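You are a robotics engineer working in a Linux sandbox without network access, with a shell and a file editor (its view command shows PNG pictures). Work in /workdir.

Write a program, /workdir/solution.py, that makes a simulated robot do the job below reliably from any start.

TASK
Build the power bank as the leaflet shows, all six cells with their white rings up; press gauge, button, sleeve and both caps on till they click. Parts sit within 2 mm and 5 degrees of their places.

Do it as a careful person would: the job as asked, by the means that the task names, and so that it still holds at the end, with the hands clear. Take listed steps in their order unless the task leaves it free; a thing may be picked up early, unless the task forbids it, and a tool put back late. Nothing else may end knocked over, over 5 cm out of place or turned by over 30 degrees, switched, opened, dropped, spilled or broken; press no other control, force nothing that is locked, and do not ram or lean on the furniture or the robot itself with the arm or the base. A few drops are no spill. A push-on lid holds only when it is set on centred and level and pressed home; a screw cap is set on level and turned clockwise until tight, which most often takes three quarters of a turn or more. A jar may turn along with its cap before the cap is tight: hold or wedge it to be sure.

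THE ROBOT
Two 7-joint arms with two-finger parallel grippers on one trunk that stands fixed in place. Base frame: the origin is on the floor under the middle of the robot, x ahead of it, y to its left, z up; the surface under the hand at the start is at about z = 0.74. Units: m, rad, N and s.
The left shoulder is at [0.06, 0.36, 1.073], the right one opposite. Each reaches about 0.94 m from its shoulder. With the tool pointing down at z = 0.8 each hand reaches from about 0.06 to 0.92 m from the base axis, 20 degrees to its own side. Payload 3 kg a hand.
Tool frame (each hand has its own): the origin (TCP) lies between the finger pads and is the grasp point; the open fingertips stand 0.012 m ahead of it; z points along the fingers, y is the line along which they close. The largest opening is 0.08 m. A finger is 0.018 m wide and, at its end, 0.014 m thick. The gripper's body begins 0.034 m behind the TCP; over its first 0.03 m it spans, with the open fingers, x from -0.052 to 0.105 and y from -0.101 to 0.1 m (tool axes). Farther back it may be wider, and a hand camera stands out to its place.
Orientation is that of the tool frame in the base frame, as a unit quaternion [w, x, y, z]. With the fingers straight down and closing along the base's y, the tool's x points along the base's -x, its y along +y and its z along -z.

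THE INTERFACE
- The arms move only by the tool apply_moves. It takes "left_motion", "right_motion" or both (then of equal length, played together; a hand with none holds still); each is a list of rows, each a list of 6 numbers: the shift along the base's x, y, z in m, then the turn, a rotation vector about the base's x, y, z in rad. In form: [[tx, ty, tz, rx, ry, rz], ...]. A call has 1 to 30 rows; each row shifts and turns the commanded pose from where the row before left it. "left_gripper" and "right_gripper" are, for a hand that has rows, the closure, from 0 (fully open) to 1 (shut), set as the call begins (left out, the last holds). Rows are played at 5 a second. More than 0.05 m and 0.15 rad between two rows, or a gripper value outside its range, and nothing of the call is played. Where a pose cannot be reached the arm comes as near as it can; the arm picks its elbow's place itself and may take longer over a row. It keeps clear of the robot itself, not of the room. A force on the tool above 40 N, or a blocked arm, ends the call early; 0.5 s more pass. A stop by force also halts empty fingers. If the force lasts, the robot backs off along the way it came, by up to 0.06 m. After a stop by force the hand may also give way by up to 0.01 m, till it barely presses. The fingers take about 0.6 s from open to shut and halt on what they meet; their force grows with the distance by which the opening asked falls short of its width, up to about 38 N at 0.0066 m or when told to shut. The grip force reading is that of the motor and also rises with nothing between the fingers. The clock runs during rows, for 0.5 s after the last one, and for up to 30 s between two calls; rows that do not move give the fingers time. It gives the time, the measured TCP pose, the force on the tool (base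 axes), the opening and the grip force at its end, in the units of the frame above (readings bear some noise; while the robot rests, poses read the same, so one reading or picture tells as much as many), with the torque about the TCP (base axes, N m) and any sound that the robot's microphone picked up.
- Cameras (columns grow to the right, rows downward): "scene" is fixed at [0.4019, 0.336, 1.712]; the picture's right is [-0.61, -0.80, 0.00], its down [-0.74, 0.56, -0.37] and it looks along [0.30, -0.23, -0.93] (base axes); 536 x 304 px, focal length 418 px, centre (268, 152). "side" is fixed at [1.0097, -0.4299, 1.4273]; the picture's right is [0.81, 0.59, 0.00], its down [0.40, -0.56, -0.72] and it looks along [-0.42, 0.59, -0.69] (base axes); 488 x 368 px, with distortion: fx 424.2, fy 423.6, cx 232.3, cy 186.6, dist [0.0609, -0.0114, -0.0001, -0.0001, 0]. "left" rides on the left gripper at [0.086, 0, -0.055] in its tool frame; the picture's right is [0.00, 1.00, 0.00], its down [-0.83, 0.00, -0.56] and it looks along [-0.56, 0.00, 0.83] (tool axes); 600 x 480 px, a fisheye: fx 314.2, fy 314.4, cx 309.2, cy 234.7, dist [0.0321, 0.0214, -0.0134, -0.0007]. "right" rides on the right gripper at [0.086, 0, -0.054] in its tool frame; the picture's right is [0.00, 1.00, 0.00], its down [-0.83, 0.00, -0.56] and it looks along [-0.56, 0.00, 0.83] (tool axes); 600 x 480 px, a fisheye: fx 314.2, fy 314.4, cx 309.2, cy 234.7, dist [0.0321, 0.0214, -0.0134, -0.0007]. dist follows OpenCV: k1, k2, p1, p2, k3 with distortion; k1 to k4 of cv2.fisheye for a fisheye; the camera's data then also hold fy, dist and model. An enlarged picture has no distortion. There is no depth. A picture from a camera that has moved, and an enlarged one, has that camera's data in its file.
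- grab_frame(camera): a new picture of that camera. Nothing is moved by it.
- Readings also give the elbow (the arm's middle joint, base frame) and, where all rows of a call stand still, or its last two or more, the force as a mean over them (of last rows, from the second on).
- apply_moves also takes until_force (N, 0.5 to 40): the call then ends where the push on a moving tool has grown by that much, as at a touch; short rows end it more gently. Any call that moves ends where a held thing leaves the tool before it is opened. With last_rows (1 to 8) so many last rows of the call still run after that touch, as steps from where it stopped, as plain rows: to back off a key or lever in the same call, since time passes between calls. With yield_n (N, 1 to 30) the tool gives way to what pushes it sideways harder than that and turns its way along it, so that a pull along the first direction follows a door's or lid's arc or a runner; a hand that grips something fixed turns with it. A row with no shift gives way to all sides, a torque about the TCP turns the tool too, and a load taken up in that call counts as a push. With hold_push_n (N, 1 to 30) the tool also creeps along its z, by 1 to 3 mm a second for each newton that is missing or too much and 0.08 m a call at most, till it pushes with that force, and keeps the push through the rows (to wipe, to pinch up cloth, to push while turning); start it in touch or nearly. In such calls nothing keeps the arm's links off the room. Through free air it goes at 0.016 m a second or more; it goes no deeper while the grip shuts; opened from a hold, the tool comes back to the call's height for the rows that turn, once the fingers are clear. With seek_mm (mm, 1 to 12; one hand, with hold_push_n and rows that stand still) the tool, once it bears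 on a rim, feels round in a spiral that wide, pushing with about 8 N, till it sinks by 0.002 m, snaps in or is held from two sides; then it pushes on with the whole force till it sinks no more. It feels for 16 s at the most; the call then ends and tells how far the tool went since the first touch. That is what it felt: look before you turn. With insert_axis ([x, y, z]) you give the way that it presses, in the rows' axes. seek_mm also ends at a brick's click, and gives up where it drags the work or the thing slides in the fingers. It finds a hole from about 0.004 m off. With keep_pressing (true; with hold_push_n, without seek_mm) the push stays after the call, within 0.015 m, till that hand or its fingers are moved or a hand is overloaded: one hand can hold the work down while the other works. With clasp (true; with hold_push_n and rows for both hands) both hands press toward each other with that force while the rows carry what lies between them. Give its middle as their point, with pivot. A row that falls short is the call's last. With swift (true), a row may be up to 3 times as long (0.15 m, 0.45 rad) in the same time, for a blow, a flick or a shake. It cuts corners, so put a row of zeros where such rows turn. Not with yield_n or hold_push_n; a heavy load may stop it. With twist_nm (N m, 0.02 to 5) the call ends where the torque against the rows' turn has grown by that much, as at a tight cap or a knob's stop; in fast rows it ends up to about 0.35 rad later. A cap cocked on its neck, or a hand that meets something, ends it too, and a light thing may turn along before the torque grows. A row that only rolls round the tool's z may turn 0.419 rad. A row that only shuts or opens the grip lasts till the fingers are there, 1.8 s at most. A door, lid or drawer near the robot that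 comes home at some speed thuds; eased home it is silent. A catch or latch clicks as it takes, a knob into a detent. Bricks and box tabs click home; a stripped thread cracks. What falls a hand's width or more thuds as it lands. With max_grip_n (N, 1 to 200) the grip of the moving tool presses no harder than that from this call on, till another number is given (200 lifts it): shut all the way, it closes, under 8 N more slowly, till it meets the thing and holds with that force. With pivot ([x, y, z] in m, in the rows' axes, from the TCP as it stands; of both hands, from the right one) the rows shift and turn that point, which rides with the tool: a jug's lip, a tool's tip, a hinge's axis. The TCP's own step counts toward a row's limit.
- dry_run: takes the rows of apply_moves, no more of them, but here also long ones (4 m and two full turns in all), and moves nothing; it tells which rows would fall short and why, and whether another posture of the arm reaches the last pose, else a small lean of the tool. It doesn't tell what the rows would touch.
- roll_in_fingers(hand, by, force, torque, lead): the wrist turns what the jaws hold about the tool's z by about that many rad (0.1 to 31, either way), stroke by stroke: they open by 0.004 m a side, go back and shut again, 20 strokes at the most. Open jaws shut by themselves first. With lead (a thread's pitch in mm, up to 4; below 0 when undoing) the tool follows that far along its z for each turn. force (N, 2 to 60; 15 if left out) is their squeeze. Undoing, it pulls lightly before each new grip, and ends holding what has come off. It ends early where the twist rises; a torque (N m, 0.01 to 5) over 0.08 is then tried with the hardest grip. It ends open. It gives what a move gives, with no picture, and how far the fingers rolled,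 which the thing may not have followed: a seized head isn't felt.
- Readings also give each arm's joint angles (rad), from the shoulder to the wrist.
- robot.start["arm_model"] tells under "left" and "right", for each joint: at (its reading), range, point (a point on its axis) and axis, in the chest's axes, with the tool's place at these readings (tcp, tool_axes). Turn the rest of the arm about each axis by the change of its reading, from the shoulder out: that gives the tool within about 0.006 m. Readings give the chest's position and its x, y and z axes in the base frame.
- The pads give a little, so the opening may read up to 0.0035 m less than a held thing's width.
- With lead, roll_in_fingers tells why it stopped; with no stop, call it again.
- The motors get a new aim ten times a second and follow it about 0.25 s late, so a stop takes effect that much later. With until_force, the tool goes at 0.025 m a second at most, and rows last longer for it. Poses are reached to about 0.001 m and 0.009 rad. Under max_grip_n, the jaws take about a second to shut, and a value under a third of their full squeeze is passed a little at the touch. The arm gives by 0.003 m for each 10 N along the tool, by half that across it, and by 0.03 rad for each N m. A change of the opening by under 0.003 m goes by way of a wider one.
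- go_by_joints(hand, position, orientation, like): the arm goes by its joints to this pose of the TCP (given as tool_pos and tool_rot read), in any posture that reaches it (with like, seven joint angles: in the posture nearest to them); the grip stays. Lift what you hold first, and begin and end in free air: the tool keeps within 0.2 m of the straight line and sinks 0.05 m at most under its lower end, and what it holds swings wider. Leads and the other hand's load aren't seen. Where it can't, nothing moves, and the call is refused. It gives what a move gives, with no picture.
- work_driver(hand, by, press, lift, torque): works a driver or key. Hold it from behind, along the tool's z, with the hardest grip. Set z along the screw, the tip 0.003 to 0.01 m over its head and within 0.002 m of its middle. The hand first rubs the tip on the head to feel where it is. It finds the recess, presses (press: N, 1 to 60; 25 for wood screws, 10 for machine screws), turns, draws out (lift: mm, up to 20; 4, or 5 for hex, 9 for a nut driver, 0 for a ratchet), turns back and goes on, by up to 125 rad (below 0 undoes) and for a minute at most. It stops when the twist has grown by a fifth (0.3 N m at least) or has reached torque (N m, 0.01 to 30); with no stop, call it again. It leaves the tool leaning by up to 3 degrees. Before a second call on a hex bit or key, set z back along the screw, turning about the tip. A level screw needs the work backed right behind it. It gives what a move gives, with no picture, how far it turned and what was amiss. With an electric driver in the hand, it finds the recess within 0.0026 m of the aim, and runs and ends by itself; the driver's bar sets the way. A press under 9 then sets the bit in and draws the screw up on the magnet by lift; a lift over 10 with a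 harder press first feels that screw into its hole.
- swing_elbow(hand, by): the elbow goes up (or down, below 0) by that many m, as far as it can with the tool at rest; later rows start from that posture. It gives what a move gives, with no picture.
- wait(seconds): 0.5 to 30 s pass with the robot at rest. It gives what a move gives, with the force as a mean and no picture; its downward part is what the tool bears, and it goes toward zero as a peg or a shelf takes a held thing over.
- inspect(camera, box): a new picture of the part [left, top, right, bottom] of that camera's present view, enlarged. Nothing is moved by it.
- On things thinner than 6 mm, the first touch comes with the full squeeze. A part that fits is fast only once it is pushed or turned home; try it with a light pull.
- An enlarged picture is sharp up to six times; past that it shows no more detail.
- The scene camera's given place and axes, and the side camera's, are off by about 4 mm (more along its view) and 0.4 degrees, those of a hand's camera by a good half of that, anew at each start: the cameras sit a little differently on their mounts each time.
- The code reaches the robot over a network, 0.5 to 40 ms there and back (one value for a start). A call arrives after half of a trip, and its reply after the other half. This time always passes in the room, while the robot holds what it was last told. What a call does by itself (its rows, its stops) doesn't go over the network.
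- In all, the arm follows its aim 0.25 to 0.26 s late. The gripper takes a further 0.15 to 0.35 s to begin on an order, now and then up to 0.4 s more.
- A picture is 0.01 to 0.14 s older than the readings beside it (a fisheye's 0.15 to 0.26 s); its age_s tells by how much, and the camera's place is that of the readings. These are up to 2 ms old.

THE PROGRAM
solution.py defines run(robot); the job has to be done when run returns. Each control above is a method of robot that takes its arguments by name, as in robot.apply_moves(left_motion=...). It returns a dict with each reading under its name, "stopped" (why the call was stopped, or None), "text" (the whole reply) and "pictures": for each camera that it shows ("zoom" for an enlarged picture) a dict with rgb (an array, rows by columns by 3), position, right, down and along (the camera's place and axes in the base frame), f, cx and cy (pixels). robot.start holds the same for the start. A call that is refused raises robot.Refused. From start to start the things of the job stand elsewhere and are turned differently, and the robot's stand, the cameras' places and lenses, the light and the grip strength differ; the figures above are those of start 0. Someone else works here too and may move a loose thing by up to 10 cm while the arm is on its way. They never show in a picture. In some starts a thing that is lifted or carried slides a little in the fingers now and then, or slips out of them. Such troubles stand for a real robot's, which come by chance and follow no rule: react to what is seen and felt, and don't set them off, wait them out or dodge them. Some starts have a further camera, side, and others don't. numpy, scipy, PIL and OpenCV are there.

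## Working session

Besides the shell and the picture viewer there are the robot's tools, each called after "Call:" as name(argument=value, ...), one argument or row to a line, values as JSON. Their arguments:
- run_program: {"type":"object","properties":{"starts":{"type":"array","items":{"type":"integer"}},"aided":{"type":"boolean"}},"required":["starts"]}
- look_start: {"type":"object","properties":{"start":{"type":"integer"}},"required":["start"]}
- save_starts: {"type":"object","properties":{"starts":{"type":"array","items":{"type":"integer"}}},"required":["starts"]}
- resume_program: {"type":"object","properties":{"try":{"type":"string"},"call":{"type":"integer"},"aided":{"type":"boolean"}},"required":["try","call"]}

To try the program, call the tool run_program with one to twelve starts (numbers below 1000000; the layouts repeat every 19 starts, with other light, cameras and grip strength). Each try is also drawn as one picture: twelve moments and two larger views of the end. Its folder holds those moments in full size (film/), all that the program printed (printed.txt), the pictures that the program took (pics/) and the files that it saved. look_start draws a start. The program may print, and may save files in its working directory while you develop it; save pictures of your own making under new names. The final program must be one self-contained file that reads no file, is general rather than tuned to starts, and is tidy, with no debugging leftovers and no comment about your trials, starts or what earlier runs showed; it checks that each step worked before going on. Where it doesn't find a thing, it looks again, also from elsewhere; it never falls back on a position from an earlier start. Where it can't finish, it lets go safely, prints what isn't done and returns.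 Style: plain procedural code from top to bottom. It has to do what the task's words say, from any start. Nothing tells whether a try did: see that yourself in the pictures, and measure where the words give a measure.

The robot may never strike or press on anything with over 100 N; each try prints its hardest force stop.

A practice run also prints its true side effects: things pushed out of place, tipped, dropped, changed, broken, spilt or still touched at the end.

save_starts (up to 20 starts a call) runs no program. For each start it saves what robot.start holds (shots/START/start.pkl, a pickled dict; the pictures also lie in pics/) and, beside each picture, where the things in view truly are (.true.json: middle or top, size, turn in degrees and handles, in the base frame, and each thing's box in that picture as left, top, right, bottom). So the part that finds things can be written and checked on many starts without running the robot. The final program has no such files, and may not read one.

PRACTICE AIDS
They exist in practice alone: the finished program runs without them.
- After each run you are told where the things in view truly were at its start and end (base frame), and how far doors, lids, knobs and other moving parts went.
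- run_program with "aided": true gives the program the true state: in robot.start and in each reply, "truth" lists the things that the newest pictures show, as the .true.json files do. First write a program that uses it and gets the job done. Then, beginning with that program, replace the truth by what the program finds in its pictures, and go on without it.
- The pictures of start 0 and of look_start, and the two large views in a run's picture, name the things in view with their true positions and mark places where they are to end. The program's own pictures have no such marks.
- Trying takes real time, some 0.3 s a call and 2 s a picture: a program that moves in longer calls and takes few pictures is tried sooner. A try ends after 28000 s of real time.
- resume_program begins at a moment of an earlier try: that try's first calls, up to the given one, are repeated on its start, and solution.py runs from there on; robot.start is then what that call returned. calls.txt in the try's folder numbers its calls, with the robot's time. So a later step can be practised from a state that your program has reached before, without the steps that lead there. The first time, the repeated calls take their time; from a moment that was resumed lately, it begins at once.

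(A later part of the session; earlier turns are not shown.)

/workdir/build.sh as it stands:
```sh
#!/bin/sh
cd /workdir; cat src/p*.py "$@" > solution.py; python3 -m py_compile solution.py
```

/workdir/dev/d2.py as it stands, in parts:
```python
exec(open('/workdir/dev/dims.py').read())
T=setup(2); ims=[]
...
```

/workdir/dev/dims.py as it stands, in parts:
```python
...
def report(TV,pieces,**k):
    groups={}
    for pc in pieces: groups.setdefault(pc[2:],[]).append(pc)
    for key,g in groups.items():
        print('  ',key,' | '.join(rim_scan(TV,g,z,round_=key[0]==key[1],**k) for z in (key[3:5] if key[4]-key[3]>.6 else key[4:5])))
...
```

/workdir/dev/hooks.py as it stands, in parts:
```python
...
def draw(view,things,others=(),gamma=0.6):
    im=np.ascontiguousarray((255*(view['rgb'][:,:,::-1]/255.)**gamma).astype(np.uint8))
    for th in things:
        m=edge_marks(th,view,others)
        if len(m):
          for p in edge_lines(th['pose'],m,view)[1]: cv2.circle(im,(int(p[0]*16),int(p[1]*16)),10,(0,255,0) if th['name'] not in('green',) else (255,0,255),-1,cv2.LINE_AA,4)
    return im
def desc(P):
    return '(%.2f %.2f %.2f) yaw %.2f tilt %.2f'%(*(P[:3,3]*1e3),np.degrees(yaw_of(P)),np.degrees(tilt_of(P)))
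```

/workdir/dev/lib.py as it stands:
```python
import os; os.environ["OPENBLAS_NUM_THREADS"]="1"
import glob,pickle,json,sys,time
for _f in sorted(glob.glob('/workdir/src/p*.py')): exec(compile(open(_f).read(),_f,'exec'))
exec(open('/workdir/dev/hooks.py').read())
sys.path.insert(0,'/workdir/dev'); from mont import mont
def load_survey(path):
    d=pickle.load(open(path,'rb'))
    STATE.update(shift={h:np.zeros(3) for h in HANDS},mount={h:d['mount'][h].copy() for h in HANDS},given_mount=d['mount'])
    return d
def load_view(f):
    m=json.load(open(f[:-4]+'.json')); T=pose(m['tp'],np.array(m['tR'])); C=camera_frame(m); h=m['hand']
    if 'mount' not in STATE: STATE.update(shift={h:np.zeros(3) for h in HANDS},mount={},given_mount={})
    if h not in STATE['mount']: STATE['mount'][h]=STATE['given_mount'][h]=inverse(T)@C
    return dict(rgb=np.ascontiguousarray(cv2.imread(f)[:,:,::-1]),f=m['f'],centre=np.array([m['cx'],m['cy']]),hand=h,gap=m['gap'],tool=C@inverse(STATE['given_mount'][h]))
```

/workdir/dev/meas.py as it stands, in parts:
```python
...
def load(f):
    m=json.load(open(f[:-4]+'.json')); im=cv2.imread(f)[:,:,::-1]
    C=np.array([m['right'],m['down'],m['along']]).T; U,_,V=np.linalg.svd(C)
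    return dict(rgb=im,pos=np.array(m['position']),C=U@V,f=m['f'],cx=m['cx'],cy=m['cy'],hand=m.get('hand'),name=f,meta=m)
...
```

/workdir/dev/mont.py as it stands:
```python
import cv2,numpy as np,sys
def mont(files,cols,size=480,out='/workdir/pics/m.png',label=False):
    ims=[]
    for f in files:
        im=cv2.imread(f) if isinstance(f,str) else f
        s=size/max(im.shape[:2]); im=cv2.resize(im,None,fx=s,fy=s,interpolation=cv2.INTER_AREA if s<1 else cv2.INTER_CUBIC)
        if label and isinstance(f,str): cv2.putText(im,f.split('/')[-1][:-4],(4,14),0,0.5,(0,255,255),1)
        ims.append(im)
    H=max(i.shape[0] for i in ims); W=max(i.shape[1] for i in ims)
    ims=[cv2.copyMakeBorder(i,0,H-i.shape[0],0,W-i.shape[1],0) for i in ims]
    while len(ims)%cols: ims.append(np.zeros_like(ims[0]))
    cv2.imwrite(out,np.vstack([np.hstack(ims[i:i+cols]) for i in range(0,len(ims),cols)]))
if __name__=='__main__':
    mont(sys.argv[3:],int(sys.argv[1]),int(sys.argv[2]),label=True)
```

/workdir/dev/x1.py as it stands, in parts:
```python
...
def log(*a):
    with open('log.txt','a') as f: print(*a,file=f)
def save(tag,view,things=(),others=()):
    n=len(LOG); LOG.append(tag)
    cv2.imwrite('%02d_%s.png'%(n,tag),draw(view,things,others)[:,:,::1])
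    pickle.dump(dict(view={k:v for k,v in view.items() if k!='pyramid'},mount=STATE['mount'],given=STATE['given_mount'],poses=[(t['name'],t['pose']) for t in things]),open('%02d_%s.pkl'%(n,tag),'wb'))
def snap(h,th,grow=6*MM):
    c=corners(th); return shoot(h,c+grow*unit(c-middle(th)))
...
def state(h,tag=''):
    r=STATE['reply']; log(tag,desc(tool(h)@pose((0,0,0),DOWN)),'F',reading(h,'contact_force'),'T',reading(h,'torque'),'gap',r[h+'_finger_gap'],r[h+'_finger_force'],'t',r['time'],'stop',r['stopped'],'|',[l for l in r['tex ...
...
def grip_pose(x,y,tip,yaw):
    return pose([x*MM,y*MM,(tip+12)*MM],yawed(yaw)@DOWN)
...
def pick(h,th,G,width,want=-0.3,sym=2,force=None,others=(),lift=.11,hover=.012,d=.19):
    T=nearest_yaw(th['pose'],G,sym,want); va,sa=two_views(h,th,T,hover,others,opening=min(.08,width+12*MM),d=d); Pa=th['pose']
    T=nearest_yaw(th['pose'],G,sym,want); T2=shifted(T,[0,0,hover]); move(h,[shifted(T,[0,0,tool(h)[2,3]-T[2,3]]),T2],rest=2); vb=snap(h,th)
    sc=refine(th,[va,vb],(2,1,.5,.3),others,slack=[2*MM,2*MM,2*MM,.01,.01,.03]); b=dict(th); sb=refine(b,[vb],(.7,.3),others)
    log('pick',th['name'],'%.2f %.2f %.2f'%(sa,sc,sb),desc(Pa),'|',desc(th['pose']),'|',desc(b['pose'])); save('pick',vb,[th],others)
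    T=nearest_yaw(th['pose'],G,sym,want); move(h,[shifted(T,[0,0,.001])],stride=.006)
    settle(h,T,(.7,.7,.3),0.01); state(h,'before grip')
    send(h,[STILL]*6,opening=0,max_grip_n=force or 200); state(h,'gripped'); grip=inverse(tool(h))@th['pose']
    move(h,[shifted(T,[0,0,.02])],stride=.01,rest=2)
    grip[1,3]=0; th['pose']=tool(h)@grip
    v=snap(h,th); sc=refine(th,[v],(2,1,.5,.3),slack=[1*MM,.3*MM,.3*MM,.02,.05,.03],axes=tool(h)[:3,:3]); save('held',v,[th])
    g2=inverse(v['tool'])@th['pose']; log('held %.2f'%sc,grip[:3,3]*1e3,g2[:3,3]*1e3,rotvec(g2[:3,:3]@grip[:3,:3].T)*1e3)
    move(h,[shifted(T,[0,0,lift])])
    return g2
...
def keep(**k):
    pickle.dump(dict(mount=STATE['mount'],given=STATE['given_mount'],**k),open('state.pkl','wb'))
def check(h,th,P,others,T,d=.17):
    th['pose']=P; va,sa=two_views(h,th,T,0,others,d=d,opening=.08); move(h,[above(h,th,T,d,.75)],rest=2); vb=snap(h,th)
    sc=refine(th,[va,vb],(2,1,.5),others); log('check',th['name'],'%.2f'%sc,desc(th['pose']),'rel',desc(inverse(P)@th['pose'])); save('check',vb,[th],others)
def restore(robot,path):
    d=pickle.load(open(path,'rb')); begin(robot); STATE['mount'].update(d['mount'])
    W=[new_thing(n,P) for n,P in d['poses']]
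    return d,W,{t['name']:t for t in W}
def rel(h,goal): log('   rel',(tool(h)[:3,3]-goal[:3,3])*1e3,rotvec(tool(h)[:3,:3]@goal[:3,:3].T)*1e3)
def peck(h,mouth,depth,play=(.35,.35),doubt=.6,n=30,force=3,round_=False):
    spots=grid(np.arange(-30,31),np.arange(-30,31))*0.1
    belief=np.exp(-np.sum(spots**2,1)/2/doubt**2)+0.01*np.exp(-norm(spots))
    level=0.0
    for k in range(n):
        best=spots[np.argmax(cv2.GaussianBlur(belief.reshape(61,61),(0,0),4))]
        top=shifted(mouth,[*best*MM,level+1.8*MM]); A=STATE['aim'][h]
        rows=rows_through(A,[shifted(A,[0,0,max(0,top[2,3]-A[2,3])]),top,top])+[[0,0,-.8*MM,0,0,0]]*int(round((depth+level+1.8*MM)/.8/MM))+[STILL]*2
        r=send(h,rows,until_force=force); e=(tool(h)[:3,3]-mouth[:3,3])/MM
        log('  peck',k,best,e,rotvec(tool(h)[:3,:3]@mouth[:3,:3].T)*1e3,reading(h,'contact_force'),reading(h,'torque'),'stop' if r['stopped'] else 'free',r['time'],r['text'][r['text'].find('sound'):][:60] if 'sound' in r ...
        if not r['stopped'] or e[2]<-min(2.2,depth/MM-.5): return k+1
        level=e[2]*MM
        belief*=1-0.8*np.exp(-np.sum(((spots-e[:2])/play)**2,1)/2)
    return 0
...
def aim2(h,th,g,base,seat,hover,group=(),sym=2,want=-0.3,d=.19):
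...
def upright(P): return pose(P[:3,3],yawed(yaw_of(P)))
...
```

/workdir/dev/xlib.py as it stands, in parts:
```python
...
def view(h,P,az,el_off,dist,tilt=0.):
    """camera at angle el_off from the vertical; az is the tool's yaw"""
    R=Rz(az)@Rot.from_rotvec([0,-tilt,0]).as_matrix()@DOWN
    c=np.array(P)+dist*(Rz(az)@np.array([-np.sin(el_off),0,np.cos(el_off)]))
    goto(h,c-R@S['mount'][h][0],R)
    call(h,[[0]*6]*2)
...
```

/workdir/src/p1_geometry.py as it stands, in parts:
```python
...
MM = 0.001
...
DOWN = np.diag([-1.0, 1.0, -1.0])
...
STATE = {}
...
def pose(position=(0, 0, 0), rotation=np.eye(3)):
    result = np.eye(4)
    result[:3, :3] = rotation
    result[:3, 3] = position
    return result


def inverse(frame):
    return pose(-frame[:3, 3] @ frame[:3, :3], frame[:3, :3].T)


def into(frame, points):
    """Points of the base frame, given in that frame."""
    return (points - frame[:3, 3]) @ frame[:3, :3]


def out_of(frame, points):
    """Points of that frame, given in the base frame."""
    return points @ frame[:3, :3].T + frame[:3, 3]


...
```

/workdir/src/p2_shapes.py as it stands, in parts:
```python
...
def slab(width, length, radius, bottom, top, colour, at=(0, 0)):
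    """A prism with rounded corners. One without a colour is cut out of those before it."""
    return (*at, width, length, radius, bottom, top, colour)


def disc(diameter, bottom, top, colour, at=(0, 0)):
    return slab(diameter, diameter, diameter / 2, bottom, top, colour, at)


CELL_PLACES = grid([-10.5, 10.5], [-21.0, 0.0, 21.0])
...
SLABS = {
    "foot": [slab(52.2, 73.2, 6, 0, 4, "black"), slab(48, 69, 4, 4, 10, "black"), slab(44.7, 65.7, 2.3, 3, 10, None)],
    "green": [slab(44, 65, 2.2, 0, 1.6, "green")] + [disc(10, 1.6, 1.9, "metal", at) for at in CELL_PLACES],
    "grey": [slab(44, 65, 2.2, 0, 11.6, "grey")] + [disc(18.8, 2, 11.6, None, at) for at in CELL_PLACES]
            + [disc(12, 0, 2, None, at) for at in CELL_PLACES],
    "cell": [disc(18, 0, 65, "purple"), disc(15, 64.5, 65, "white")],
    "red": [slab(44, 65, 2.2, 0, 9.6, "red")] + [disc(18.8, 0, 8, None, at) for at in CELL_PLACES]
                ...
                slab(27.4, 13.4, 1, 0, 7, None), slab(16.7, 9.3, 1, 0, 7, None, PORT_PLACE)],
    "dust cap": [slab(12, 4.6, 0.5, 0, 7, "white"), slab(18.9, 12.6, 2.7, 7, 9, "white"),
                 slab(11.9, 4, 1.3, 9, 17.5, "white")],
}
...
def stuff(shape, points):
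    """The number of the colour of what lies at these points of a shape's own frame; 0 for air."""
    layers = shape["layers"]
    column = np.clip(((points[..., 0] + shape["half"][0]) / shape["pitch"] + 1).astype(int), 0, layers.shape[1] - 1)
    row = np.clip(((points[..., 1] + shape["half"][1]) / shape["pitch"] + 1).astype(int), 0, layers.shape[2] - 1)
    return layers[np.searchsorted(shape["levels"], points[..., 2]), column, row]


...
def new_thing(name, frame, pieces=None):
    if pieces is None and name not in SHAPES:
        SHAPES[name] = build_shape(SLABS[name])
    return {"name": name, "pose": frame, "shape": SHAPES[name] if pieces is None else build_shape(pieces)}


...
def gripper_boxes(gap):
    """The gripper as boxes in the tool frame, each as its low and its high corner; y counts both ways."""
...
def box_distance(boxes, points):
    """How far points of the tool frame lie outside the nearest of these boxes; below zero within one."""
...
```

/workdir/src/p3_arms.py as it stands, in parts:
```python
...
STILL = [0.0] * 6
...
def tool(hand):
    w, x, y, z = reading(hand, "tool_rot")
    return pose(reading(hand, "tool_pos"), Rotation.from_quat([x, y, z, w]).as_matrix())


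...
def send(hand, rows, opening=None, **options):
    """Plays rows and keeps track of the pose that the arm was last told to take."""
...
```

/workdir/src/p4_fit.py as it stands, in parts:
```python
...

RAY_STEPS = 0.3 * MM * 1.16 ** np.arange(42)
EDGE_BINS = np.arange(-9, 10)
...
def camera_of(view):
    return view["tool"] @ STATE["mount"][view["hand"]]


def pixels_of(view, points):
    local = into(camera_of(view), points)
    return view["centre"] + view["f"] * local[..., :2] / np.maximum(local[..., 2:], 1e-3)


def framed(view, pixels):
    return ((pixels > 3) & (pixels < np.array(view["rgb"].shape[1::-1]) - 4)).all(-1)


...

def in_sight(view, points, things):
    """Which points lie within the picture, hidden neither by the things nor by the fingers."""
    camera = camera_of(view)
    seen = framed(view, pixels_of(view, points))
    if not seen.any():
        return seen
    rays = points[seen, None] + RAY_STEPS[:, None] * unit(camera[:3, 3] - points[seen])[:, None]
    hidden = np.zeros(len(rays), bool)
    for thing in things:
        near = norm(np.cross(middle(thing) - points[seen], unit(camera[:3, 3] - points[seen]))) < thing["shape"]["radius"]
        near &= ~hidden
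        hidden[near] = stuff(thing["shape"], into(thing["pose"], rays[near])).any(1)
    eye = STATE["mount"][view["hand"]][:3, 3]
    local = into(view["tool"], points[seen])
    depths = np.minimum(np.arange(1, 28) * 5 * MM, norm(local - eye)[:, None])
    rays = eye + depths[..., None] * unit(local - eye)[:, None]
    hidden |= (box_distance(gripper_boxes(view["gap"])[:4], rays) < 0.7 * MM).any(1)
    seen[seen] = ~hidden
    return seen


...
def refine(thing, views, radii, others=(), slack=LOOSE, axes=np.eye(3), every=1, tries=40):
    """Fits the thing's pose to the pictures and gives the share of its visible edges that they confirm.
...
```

View /workdir/pics/m.png

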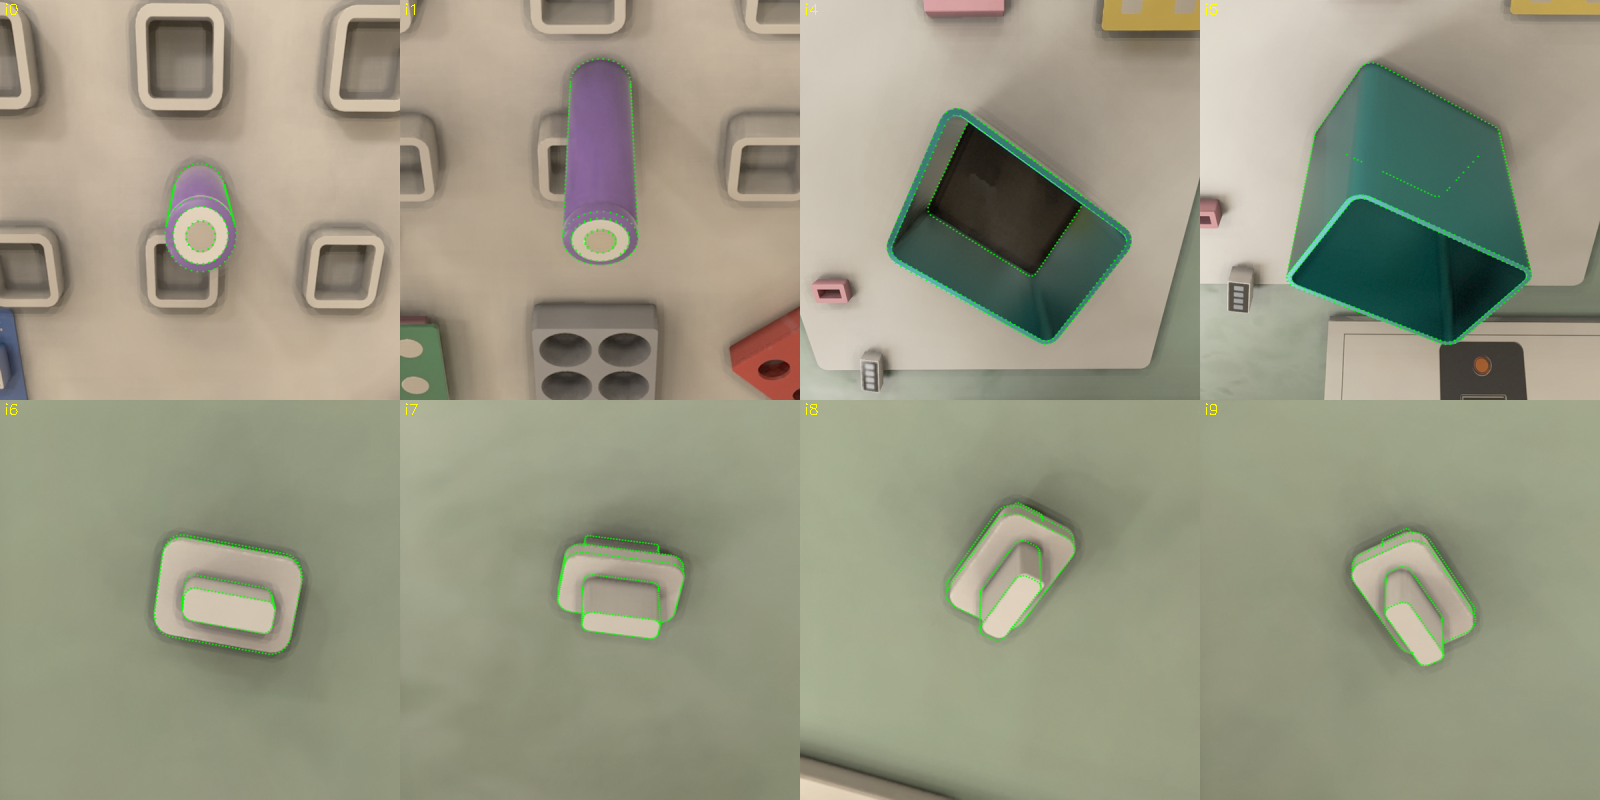

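```bash
cd /workdir; python3 - <<'EOF'
s=open('src/p4_fit.py').read()
old=s[s.index("def in_sight("):s.index("    eye = STATE[\"mount\"]")]
new='''def pierces(thing, points, eye):
    """Which of the lines from these points to the eye go through the thing."""
    starts = into(thing["pose"], points)
    spans = into(thing["pose"], eye) - starts + 1e-12
    ends = (thing["shape"]["corners"][[0, -1], None] - starts) / spans
    enter, leave = np.maximum(ends.min(0).max(1), 0), np.minimum(ends.max(0).min(1), 1)
    near = enter < leave
    parts = enter[near, None] + (leave - enter)[near, None] * RAY_STEPS
    near[near] = stuff(thing["shape"], starts[near, None] + parts[..., None] * spans[near, None]).any(1)
    return near


def in_sight(view, points, things):
    """Which points lie within the picture, hidden neither by the things nor by the fingers."""
    seen = framed(view, pixels_of(view, points))
    for thing in things:
        if seen.any():
            seen[seen] = ~pierces(thing, points[seen], camera_of(view)[:3, 3])
'''
s=s.replace(old,new).replace('''    hidden |= (box_distance(gripper_boxes(view["gap"])[:4], rays) < 0.7 * MM).any(1)
    seen[seen] = ~hidden
''','''    seen[seen] = (box_distance(gripper_boxes(view["gap"])[:4], rays) > 0.7 * MM).all(1)
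''').replace("RAY_STEPS = 0.3 * MM * 1.16 ** np.arange(42)","RAY_STEPS = (np.arange(1, 64) / 64) ** 1.3")
open('src/p4_fit.py','w').write(s)
EOF
cat >> dev/lib.py <<'EOF'
def load_pkl(f):
    d=pickle.load(open(f,'rb')); STATE.update(mount=d['mount'],given_mount=d['given'])
    return d['view'],[new_thing(n,P) for n,P in d['poses']]
def show(ims,cols,size):
    for i,im in enumerate(ims): cv2.imwrite('/tmp/i%d.png'%i,im)
    os.system('python3 /workdir/dev/mont.py %d %d '%(cols,size)+' '.join('/tmp/i%d.png'%i for i in range(len(ims))))
EOF
cat > dev/d3.py <<'EOF'
exec(open('/workdir/dev/dims.py').read())
pc=[disc(17,0,.6,'purple'),disc(18.2,.6,63.8,'purple'),disc(14,63.8,64.6,'white'),disc(8,64.6,65,'metal')]
TV=[];ims=[]
for n in (10,15,20,25,30,35):
    v,(c,)=load_pkl('runs/013_start18/%02d_held.pkl'%n)
    g=inverse(v['tool'])@c['pose']; top=out_of(g,np.array([0,0,.06])); 
    th=new_thing('cell',v['tool']@pose([top[0],0,.061],DOWN),pc)
    sc=refine(th,[v],(2,1,.5,.3),slack=[1*MM,.1*MM,.5*MM,.002,.01,.03],axes=v['tool'][:3,:3]); g=inverse(v['tool'])@th['pose']
    print(n,'%.2f'%sc,g[:3,3]*1e3,g[:3,2]*1e3,v['gap']); TV.append((th,v)); ims.append(draw(v,[th]))
report(TV,pc,rng=.8,zr=1.2)
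show(ims[:3],3,600)
EOF
python3 dev/d3.py
```

```text
10 0.62 [-0.27  1.1  59.99] [ -15.97  -19.55 -999.68] 0.0174
15 0.63 [-0.89  1.13 62.23] [  -2.99  -18.79 -999.82] 0.0175
20 0.63 [-0.89 -0.36 60.41] [  -2.23    5.22 -999.98] 0.0172
25 0.63 [-1.06 -0.76 60.55] [  -5.69   12.36 -999.91] 0.0173
30 0.57 [ 3.99  0.78 60.52] [  -7.32  -13.58 -999.88] 0.0172
35 0.42 [-6.76 -0.98 60.77] [  31.59   14.05 -999.4 ] 0.0173
   (17, 17, 8.5, 0, 0.6, 'purple') unseen
   (18.2, 18.2, 9.1, 0.6, 63.8, 'purple') 18.30 x 18.30 z 0.90 (q 0.46, n 311) | 18.60 x 18.60 z 64.00 (q 0.29, n 369)
   (14, 14, 7.0, 63.8, 64.6, 'white') 13.70 x 13.70 z 64.50 (q 0.56, n 610) | 14.00 x 14.00 z 64.60 (q 0.44, n 1056)
   (8, 8, 4.0, 64.6, 65, 'metal') 7.80 x 7.80 z 64.80 (q 0.28, n 624)
```

View /workdir/pics/m.png

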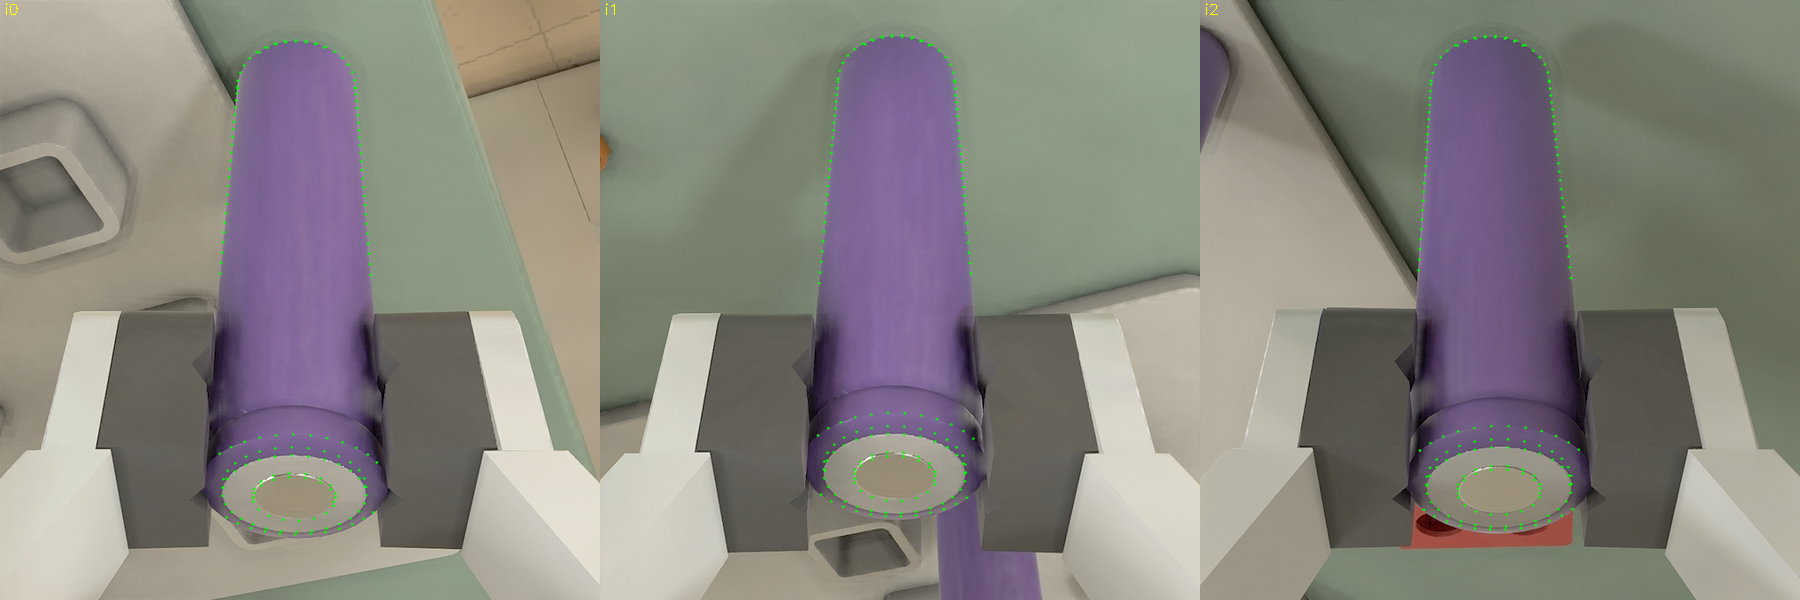

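```bash
cd /workdir; python3 - <<'EOF'
s=open('src/p2_shapes.py').read()
s=s.replace('''    "cell": [disc(18, 0, 65, "purple"), disc(15, 64.5, 65, "white")],''','''    "cell": [disc(17, 0, 0.8, "purple"), disc(18.3, 0.8, 64.1, "purple"), disc(14, 64.1, 64.6, "white"),
             disc(7.8, 64.6, 64.9, "metal")],''')
s=s.replace('''slab(18.9, 12.6, 2.7, 7, 9, "white")''','''slab(19, 12, 2.7, 7, 9.2, "white")''').replace('''slab(11.9, 4, 1.3, 9, 17.5, "white")''','''slab(12, 4, 1.3, 9.2, 17.4, "white")''')
open('src/p2_shapes.py','w').write(s)
s=open('dev/x1.py').read()
s=s.replace('''        if not r['stopped'] or e[2]<-min(2.2,depth/MM-.5): return k+1
        level=e[2]*MM
''','''        if r['stopped'] and e[2]<-.8:
            r=send(h,[[0,0,-.8*MM,0,0,0]]*int((depth/MM+e[2])/.8+3),until_force=10); e=(tool(h)[:3,3]-mouth[:3,3])/MM; state(h,'   more %s'%e)
        if e[2]<-(depth/MM-1.2): return k+1
        level=max(level,e[2]*MM)
''').replace("force=3,round_","force=4,round_").replace("slack=[1*MM,.3*MM,.3*MM,.02,.05,.03]","slack=[1*MM,.5*MM,.5*MM,.02,.03,.03]")
open('dev/x1.py','w').write(s)
EOF
cat > dev/e11.py <<'EOF'
def run(robot):
    d,W,T=restore(robot,'/workdir/runs/013_start18/state.pkl'); h='left'
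    foot,green,grey,red=T['foot'],T['green'],T['grey'],T['red']; cells=[t for t in W if t['name']=='cell']
    pack=new_thing('pack',grey['pose']@pose([0,0,.0004]),[(x+p[0],y+p[1],*p[2:]) for x,y in CELL_PLACES for p in SLABS['cell']])
    group=[foot,green,grey,pack]
    g=pick(h,red,grip_pose(0,0,1.5,np.pi/2),44*MM,lift=.13)
    goal=aim2(h,red,g,pack,pose([0,0,64.6*MM]),.010,group)
    keep(g=g,goal=goal,poses=[(t['name'],t['pose']) for t in W],pack=pack['pose'])
    n=peck(h,goal,7*MM,n=14); log('PECKS',n); save('in',snap(h,pack),[])
    if not n:
        send(h,[STILL]*10,hold_push_n=10,seek_mm=3); state(h,'seek'); rel(h,goal); save('seek',snap(h,pack),[])
    send(h,[[0,0,-.8*MM,0,0,0]]*10,until_force=12); state(h,'press'); rel(h,goal)
    red['pose']=upright(tool(h)@g); leave(h,52*MM,.05); check(h,red,red['pose'],[],goal); log(desc(inverse(grey['pose'])@red['pose']))
    keep(poses=[(t['name'],t['pose']) for t in W],pack=pack['pose'])
EOF
./build.sh dev/hooks.py dev/x1.py dev/e11.py
```

```text
(no output)
```

Call:
resume_program(
  try="013_start18",
  call=199,
  aided=true,
)

```text
start 18: the program ran to its end; ended at 308 s after 31 calls; force stops 0; side effects: none; picture: runs/014_start18/film.png
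truly, at the start (base frame, m): case foot middle [0.773, 0.153, 0.745], turned -111.0 degrees; green contact board middle [0.785, 0.255, 0.755], turned -90.0 degrees; grey cell spacer middle [0.743, 0.33, 0.751], turned -24.0 degrees; red cell spacer middle [0.826, 0.44, 0.753], turned -108.0 degrees; round cell middle [0.562, 0.258, 0.772], turned 128.0 degrees; round cell middle [0.62, 0.133, 0.772], turned -61.0 degrees; round cell middle [0.716, 0.483, 0.772], turned -161.0 degrees; round cell middle [0.635, 0.222, 0.777], turned -122.0 degrees; round cell middle [0.643, 0.263, 0.777], turned -5.0 degrees; round cell middle [0.703, 0.43, 0.777], turned 36.0 degrees; yellow contact board middle [0.647, 0.039, 0.755], turned -93.0 degrees; blue power board middle [0.624, -0.093, 0.751], turned 136.0 degrees; charge gauge middle [0.555, 0.016, 0.745], turned -175.0 degrees; orange button middle [0.686, 0.138, 0.745], turned -93.0 degrees; case sleeve middle [0.75, -0.162, 0.785], turned -179.0 degrees; top cap middle [0.736, 0.002, 0.749], turned -129.0 degrees
truly, at the end (base frame, m): case foot middle [0.777, 0.154, 0.745], turned -110.0 degrees; green contact board middle [0.777, 0.153, 0.745], turned -109.0 degrees; grey cell spacer middle [0.777, 0.153, 0.751], turned -110.0 degrees; red cell spacer middle [0.777, 0.153, 0.812], turned -109.0 degrees; round cell middle [0.774, 0.143, 0.779], turned 129.0 degrees; round cell middle [0.781, 0.163, 0.779], turned -59.0 degrees; round cell middle [0.793, 0.137, 0.779], turned -143.0 degrees; round cell middle [0.754, 0.15, 0.779], turned -121.0 degrees; round cell middle [0.8, 0.156, 0.779], turned -9.0 degrees; round cell middle [0.761, 0.17, 0.779], turned 37.0 degrees; yellow contact board middle [0.647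, 0.039, 0.755], turned -93.0 degrees; blue power board middle [0.624, -0.093, 0.751], turned 136.0 degrees; charge gauge middle [0.555, 0.016, 0.745], turned -175.0 degrees; orange button middle [0.686, 0.138, 0.745], turned -93.0 degrees; case sleeve middle [0.75, -0.162, 0.785], turned -179.0 degrees; top cap middle [0.736, 0.002, 0.749], turned -129.0 degrees
```

```bash
cd /workdir; grep -v "^before\|^gripped\|^settle" runs/014_start18/log.txt | cut -c1-190; python3 dev/mont.py 3 500 runs/014_start18/0{2,3,4}*.png
```

```text
pick red 0.89 0.66 0.76 (826.47 439.37 745.30) yaw -107.92 tilt 0.20 | (826.39 439.42 745.96) yaw -107.92 tilt 0.13 | (826.97 439.27 745.54) yaw -107.91 tilt 0.27
held 0.73 [-0.13  0.   13.84] [ 0.16 -0.32 13.96] [38.58 -3.62 -1.55]
aim pack 0.52 0.71 (778.16 153.53 747.14) yaw -108.70 tilt 0.22 | (777.25 153.60 747.68) yaw -108.39 tilt 0.14 held 0.84 [ 0.06 -0.01 -0.08]
  peck 0 [0. 0.] [-1.32 -1.01 -6.96] [-0.99 -4.47  0.53] [-0.6  0.3 -0.5] [-0.01 -0.02  0.01] free 298.2 
PECKS 1
press (778.60 151.50 818.00) yaw -18.64 tilt 2.41 F [-0.5 -0.6  1.5] T [ 0.01 -0.02 -0.04] gap 0.0438 36.1 t 301.3 stop stopped in row 10 (left hand): the force on the tool changed by as muc
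   rel [ 1.08 -1.61 -8.16] [-0.67 -2.46 -1.4 ]
check red 0.57 (778.00 152.00 803.62) yaw -108.56 tilt 0.29 rel (-0.05 -0.42 -0.50) yaw -0.10 tilt 0.29
(1.16 1.16 56.34) yaw -0.18 tilt 0.25
```

View /workdir/pics/m.png

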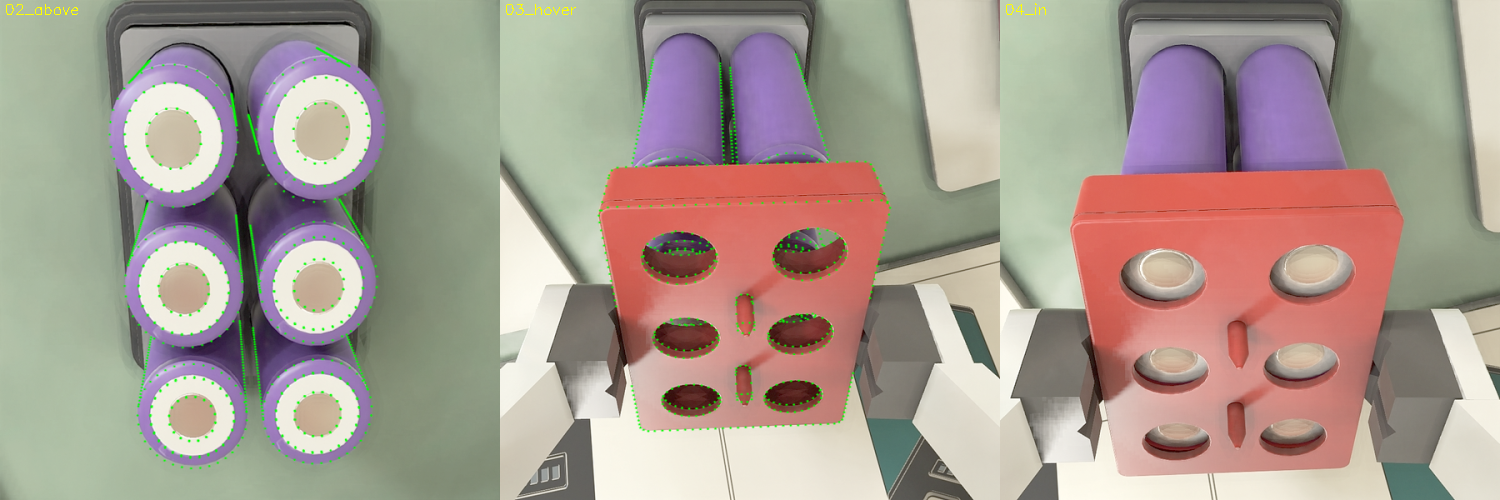

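```bash
cd /workdir; cat > dev/e12.py <<'EOF'
def press(h,goal,force,n=8):
    send(h,[[0,0,-1*MM,0,0,0]]*n,until_force=force); state(h,'press %s'%force); rel(h,goal)
def run(robot):
    d,W,T=restore(robot,'/workdir/runs/014_start18/state.pkl'); h='left'
    foot,green,grey,red,yellow,blue,gauge,button=[T[n] for n in 'foot green grey red yellow blue gauge button'.split()]
    def kp(): keep(poses=[(t['name'],t['pose']) for t in W]); log('KEPT',STATE['reply']['time'])
    group=[red]
    g=pick(h,yellow,grip_pose(0,0,-.8,np.pi/2),43*MM,lift=.13)
    goal=aim2(h,yellow,g,red,pose([0,0,15.2*MM]),.008,group)
    n=peck(h,goal,4*MM,n=14); log('PECKS',n); save('in',snap(h,red),[])
    yellow['pose']=red['pose']@pose([0,0,9.6*MM]); leave(h,52*MM,.05); check(h,yellow,yellow['pose'],[red],goal); group.append(yellow); kp()
    g=pick(h,blue,grip_pose(0,23,5.5,np.pi/2),15.4*MM,lift=.13,sym=1)
    goal=aim2(h,blue,g,yellow,pose([0,0,5.6*MM]),.008,group)
    n=peck(h,goal,4*MM,n=14); log('PECKS',n); save('in',snap(h,red),[])
    blue['pose']=upright(tool(h)@g); leave(h,24*MM,.05); check(h,blue,blue['pose'],[red],goal); log(desc(inverse(red['pose'])@blue['pose'])); group.append(blue); kp()
    g=pick(h,gauge,grip_pose(0,0,3.8,np.pi/2),26*MM,lift=.13,d=.15)
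    goal=aim2(h,gauge,g,blue,pose([0,0,4.8*MM]),.008,group)
    n=peck(h,goal,2.5*MM,n=14); log('PECKS',n); save('in',snap(h,blue),[])
    for f in (10,20,30): press(h,goal,f,3+f//3)
    gauge['pose']=upright(tool(h)@g); leave(h,34*MM,.05); check(h,gauge,gauge['pose'],[blue],goal); log(desc(inverse(blue['pose'])@gauge['pose'])); group.append(gauge); kp()
    g=pick(h,button,grip_pose(0,0,1.5,np.pi/2),10*MM,lift=.13,d=.15,sym=4)
    goal=aim2(h,button,g,blue,pose([0,-23*MM,6*MM]),.008,group)
    kp()
    n=peck(h,goal,2*MM,n=6); log('PECKS',n); save('in',snap(h,blue),[])
    for f in (10,20): press(h,goal,f,3+f//3)
    button['pose']=upright(tool(h)@g); leave(h,18*MM,.05); check(h,button,button['pose'],[blue,gauge],goal); log(desc(inverse(blue['pose'])@button['pose'])); group.append(button); kp()
EOF
./build.sh dev/hooks.py dev/x1.py dev/e12.py; tail -1 runs/014_start18/calls.txt
```

```text
230 307.8 s inspect
```

Call:
resume_program(
  try="014_start18",
  call=230,
  aided=true,
)

```text
start 18: the program crashed; ended at 441 s after 114 calls; force stops 4, the hardest at 44 N; side effects: pb button is still touched; picture: runs/015_start18/film.png
truly, at the start (base frame, m): case foot middle [0.773, 0.153, 0.745], turned -111.0 degrees; green contact board middle [0.785, 0.255, 0.755], turned -90.0 degrees; grey cell spacer middle [0.743, 0.33, 0.751], turned -24.0 degrees; red cell spacer middle [0.826, 0.44, 0.753], turned -108.0 degrees; round cell middle [0.562, 0.258, 0.772], turned 128.0 degrees; round cell middle [0.62, 0.133, 0.772], turned -61.0 degrees; round cell middle [0.716, 0.483, 0.772], turned -161.0 degrees; round cell middle [0.635, 0.222, 0.777], turned -122.0 degrees; round cell middle [0.643, 0.263, 0.777], turned -5.0 degrees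; round cell middle [0.703, 0.43, 0.777], turned 36.0 degrees; yellow contact board middle [0.647, 0.039, 0.755], turned -93.0 degrees; blue power board middle [0.624, -0.093, 0.751], turned 136.0 degrees; charge gauge middle [0.555, 0.016, 0.745], turned -175.0 degrees; orange button middle [0.686, 0.138, 0.745], turned -93.0 degrees; case sleeve middle [0.75, -0.162, 0.785], turned -179.0 degrees; top cap middle [0.736, 0.002, 0.749], turned -129.0 degrees
truly, at the end (base frame, m): case foot middle [0.778, 0.153, 0.745], turned -109.0 degrees; grey cell spacer middle [0.778, 0.153, 0.751], turned -109.0 degrees; red cell spacer middle [0.779, 0.153, 0.812], turned -108.0 degrees; round cell middle [0.775, 0.143, 0.779], turned 129.0 degrees; round cell middle [0.782, 0.163, 0.779], turned -58.0 degrees; round cell middle [0.795, 0.136, 0.779], turned -143.0 degrees; round cell middle [0.755, 0.149, 0.779], turned -121.0 degrees; round cell middle [0.802, 0.156, 0.779], turned -8.0 degrees; round cell middle [0.762, 0.169, 0.779], turned 37.0 degrees; yellow contact board middle [0.779, 0.153, 0.814], turned -108.0 degrees; blue power board middle [0.779, 0.153, 0.821], turned -108.0 degrees; charge gauge middle [0.779, 0.153, 0.821], turned -108.0 degrees; orange button middle [0.815, 0.143, 0.942], turned -108.0 degrees; case sleeve middle [0.75, -0.162, 0.785], turned -179.0 degrees; top cap middle [0.736, 0.002, 0.749], turned -129.0 degrees; dust cap middle [0.575, 0.067, 0.746], turned 66.0 degrees
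Traceback (most recent call last):
  File "solution.py", line 750, in run
    goal=aim2(h,button,g,blue,pose([0,-23*MM,6*MM]),.008,group)
  File "solution.py", line 717, in aim2
    move(h,[shifted(tool(h),[0,0,max(0,A[2,3]-tool(h)[2,3])]),shifted(A,[0,0,max(0,tool(h)[2,3]-A[2,3])]),A],rest=2); th['pose']=tool(h)@g; va=snap(h,base,8*MM)
    ~~~~^^^^^^^^^^^^^^^^^^^^^^^^^^^^^^^^^^^^^^^^^^^^^^^^^^^^^^^^^^^^^^^^^^^^^^^^^^^^^^^^^^^^^^^^^^^^^^^^^^^^^^^^^^^^
  File "solution.py", line 389, in move
    raise Trouble(f"the {hand} arm fell short")
<run_path>.Trouble: the left arm fell short
```

```bash
cd /workdir; grep -v "^before\|^settle" runs/015_start18/log.txt | sed 's/stop stopped in row[^|]*|/STOP/; s/"stopped in row[^"]*"//' | cut -c1-230; ls runs/015_start18/*.png | xargs -n1 basename | tr '\n' ' '
```

```text
pick yellow 0.98 0.85 0.80 (647.55 39.40 754.40) yaw -92.53 tilt 0.41 | (647.57 39.36 754.20) yaw -92.50 tilt 0.07 | (647.57 39.34 754.19) yaw -92.49 tilt 0.15
gripped (647.70 39.70 765.90) yaw -2.64 tilt 0.34 F [ 0.5  0.4 -0.6] T [ 0.   -0.02 -0.02] gap 0.0423 35.9 t 330.8 stop None | []
held 0.81 [ 0.11  0.   11.7 ] [ 0.01 -0.04 11.32] [-8.28 -0.99 -1.24]
aim red 0.84 0.81 (776.94 152.96 803.70) yaw -108.58 tilt 0.32 | (777.22 153.04 804.04) yaw -108.57 tilt 0.40 held 0.83 [-0.01  0.03 -0.01]
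  peck 0 [0. 0.] [ 0.23 -0.71 -4.05] [1.6  4.88 2.61] [ 0.7  0.4 -0.9] [0.02 0.02 0.  ] free 341.7 
PECKS 1
check yellow 0.46 (778.22 153.11 814.30) yaw -108.71 tilt 1.62 rel (-0.43 0.98 0.65) yaw -0.14 tilt 2.00
KEPT 348.0
pick blue 0.75 0.36 0.41 (625.24 -91.32 744.46) yaw 136.54 tilt 0.16 | (625.55 -90.84 745.96) yaw 136.53 tilt 0.31 | (626.39 -90.30 747.11) yaw 137.05 tilt 2.40
gripped (610.20 -107.70 763.60) yaw -133.48 tilt 0.36 F [-0.2 -0.4  0.4] T [-0.01  0.06 -0.01] gap 0.0143 35.9 t 360.6 stop None | []
held 0.54 [22.72  0.   17.74] [20.23  0.02 18.57] [-4.99 -5.52 -0.86]
aim yellow 0.93 0.73 (776.89 152.64 813.79) yaw -108.79 tilt 1.57 | (776.56 152.72 813.54) yaw -109.33 tilt 1.54 held 0.54 [-0.01 -0.02  0.04]
  peck 0 [0. 0.] [ 0.09 -0.59 -3.97] [ 2.69  3.47 -1.5 ] [-0.7 -0.3 -0.4] [0. 0. 0.] free 373.3 
PECKS 1
check blue 0.66 (776.74 152.74 814.03) yaw -109.11 tilt 0.20 rel (-0.42 -0.12 -1.23) yaw 0.30 tilt 0.20
(-0.51 1.16 10.74) yaw 0.08 tilt 0.50
KEPT 379.8
pick gauge 0.99 0.61 0.77 (555.62 16.94 739.99) yaw -174.75 tilt 0.39 | (555.56 17.09 740.68) yaw -174.92 tilt 0.40 | (555.44 16.62 740.35) yaw -174.87 tilt 0.03
gripped (555.70 16.80 756.40) yaw -84.81 tilt 0.73 F [0.1 1.  0. ] T [-0.01  0.    0.  ] gap 0.0248 36.2 t 389.4 stop None | []
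held 0.69 [ 0.2   0.   15.72] [-1.16  0.   15.6 ] [-6.44 -6.38 -2.6 ]
aim blue 0.71 0.56 (776.25 152.93 813.90) yaw -109.11 tilt 0.39 | (776.25 153.27 813.77) yaw -108.95 tilt 0.59 held 0.64 [0.15 0.02 0.05]
  peck 0 [0. 0.] [ 0.42 -0.2  -1.5 ] [-0.12  0.88  2.13] [-0.1 -0.1  1.4] [ 0.01  0.04 -0.02] free 400.5 
PECKS 1
press 10 (775.90 153.50 832.20) yaw -18.89 tilt 0.92 F [-0.9  0.   9.5] T [0.02 0.11 0.  ] gap 0.0247 35.8 t 402.3 stop None | []
   rel [ 0.82 -0.1  -2.  ] [-0.45 -1.1   2.13]
press 20 (777.50 152.50 831.90) yaw -18.89 tilt 1.27 F [-4.2  2.9 25.2] T [0.14 0.06 0.  ] gap 0.0247 36.0 t 404.6 stop None | []
   rel [ 2.42 -1.1  -2.3 ] [-1.44 -7.02  2.14]
press 30 (779.30 152.30 832.60) yaw -18.89 tilt 1.49 F [-0.5  0.3  4.7] T [-0.01  0.09  0.01] gap 0.0247 36.3 t 406.6 STOP ['stops so far: 1, the hardest at 40 N', 'stopped in row 8 (left hand): the force on the tool passed its li
   rel [ 4.22 -1.3  -1.6 ] [ -0.13 -11.29   2.16]
check gauge 0.73 (779.59 152.15 815.96) yaw -108.89 tilt 0.21 rel (0.14 -1.09 -1.02) yaw -0.07 tilt 0.21
(-0.04 3.51 2.21) yaw 0.06 tilt 0.57
KEPT 413.9
pick button 0.64 0.28 0.34 (686.96 137.51 737.06) yaw -94.84 tilt 1.94 | (687.57 137.79 734.15) yaw -93.67 tilt 1.85 | (686.21 137.98 735.13) yaw -95.83 tilt 0.93
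gripped (688.90 134.10 752.90) yaw -3.67 tilt 1.72 F [ 0.4 -4.3  8.9] T [-0.12  0.03  0.06] gap 0.009 35.7 t 436.2 stop None | ['stops so far: 4, the hardest at 44 N']
held 0.33 [ 1.89  0.   18.81] [ 1.55  0.4  18.8 ] [-20.32 -62.09  -6.2 ]
00_pick.png 01_held.png 02_above.png 03_hover.png 04_in.png 05_check.png 06_pick.png 07_held.png 08_above.png 09_hover.png 10_in.png 11_check.png 12_pick.png 13_held.png 14_above.png 15_hover.png 16_in.png 17_check.png 18_pick.png 19_held.png film.png 
```

```bash
cd /workdir && python3 dev/mont.py 4 420 runs/015_start18/{04,05,06,07,15,17,18,19}*.png; grep -n "" runs/015_start18/calls.txt | sed -n '285,300p' | tr '\n' ';'; cat runs/015_start18/printed.txt | head -5
```

```text
285:285 370.1 s inspect;286:286 373.3 s apply_moves;287:287 373.3 s inspect;288:288 375.3 s apply_moves;289:289 376.4 s apply_moves;290:290 378.0 s apply_moves;291:291 378.0 s inspect;292:292 379.8 s apply_moves;293:293 379.8 s inspect;294:294 382.9 s apply_moves;295:295 383.0 s inspect;296:296 384.8 s apply_moves;297:297 384.8 s inspect;298:298 386.2 s apply_moves;299:299 387.1 s apply_moves;300:300 389.4 s apply_moves;Traceback (most recent call last):
  File "<frozen runpy>", line 203, in _run_module_as_main
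  File "<frozen runpy>", line 88, in _run_code
```

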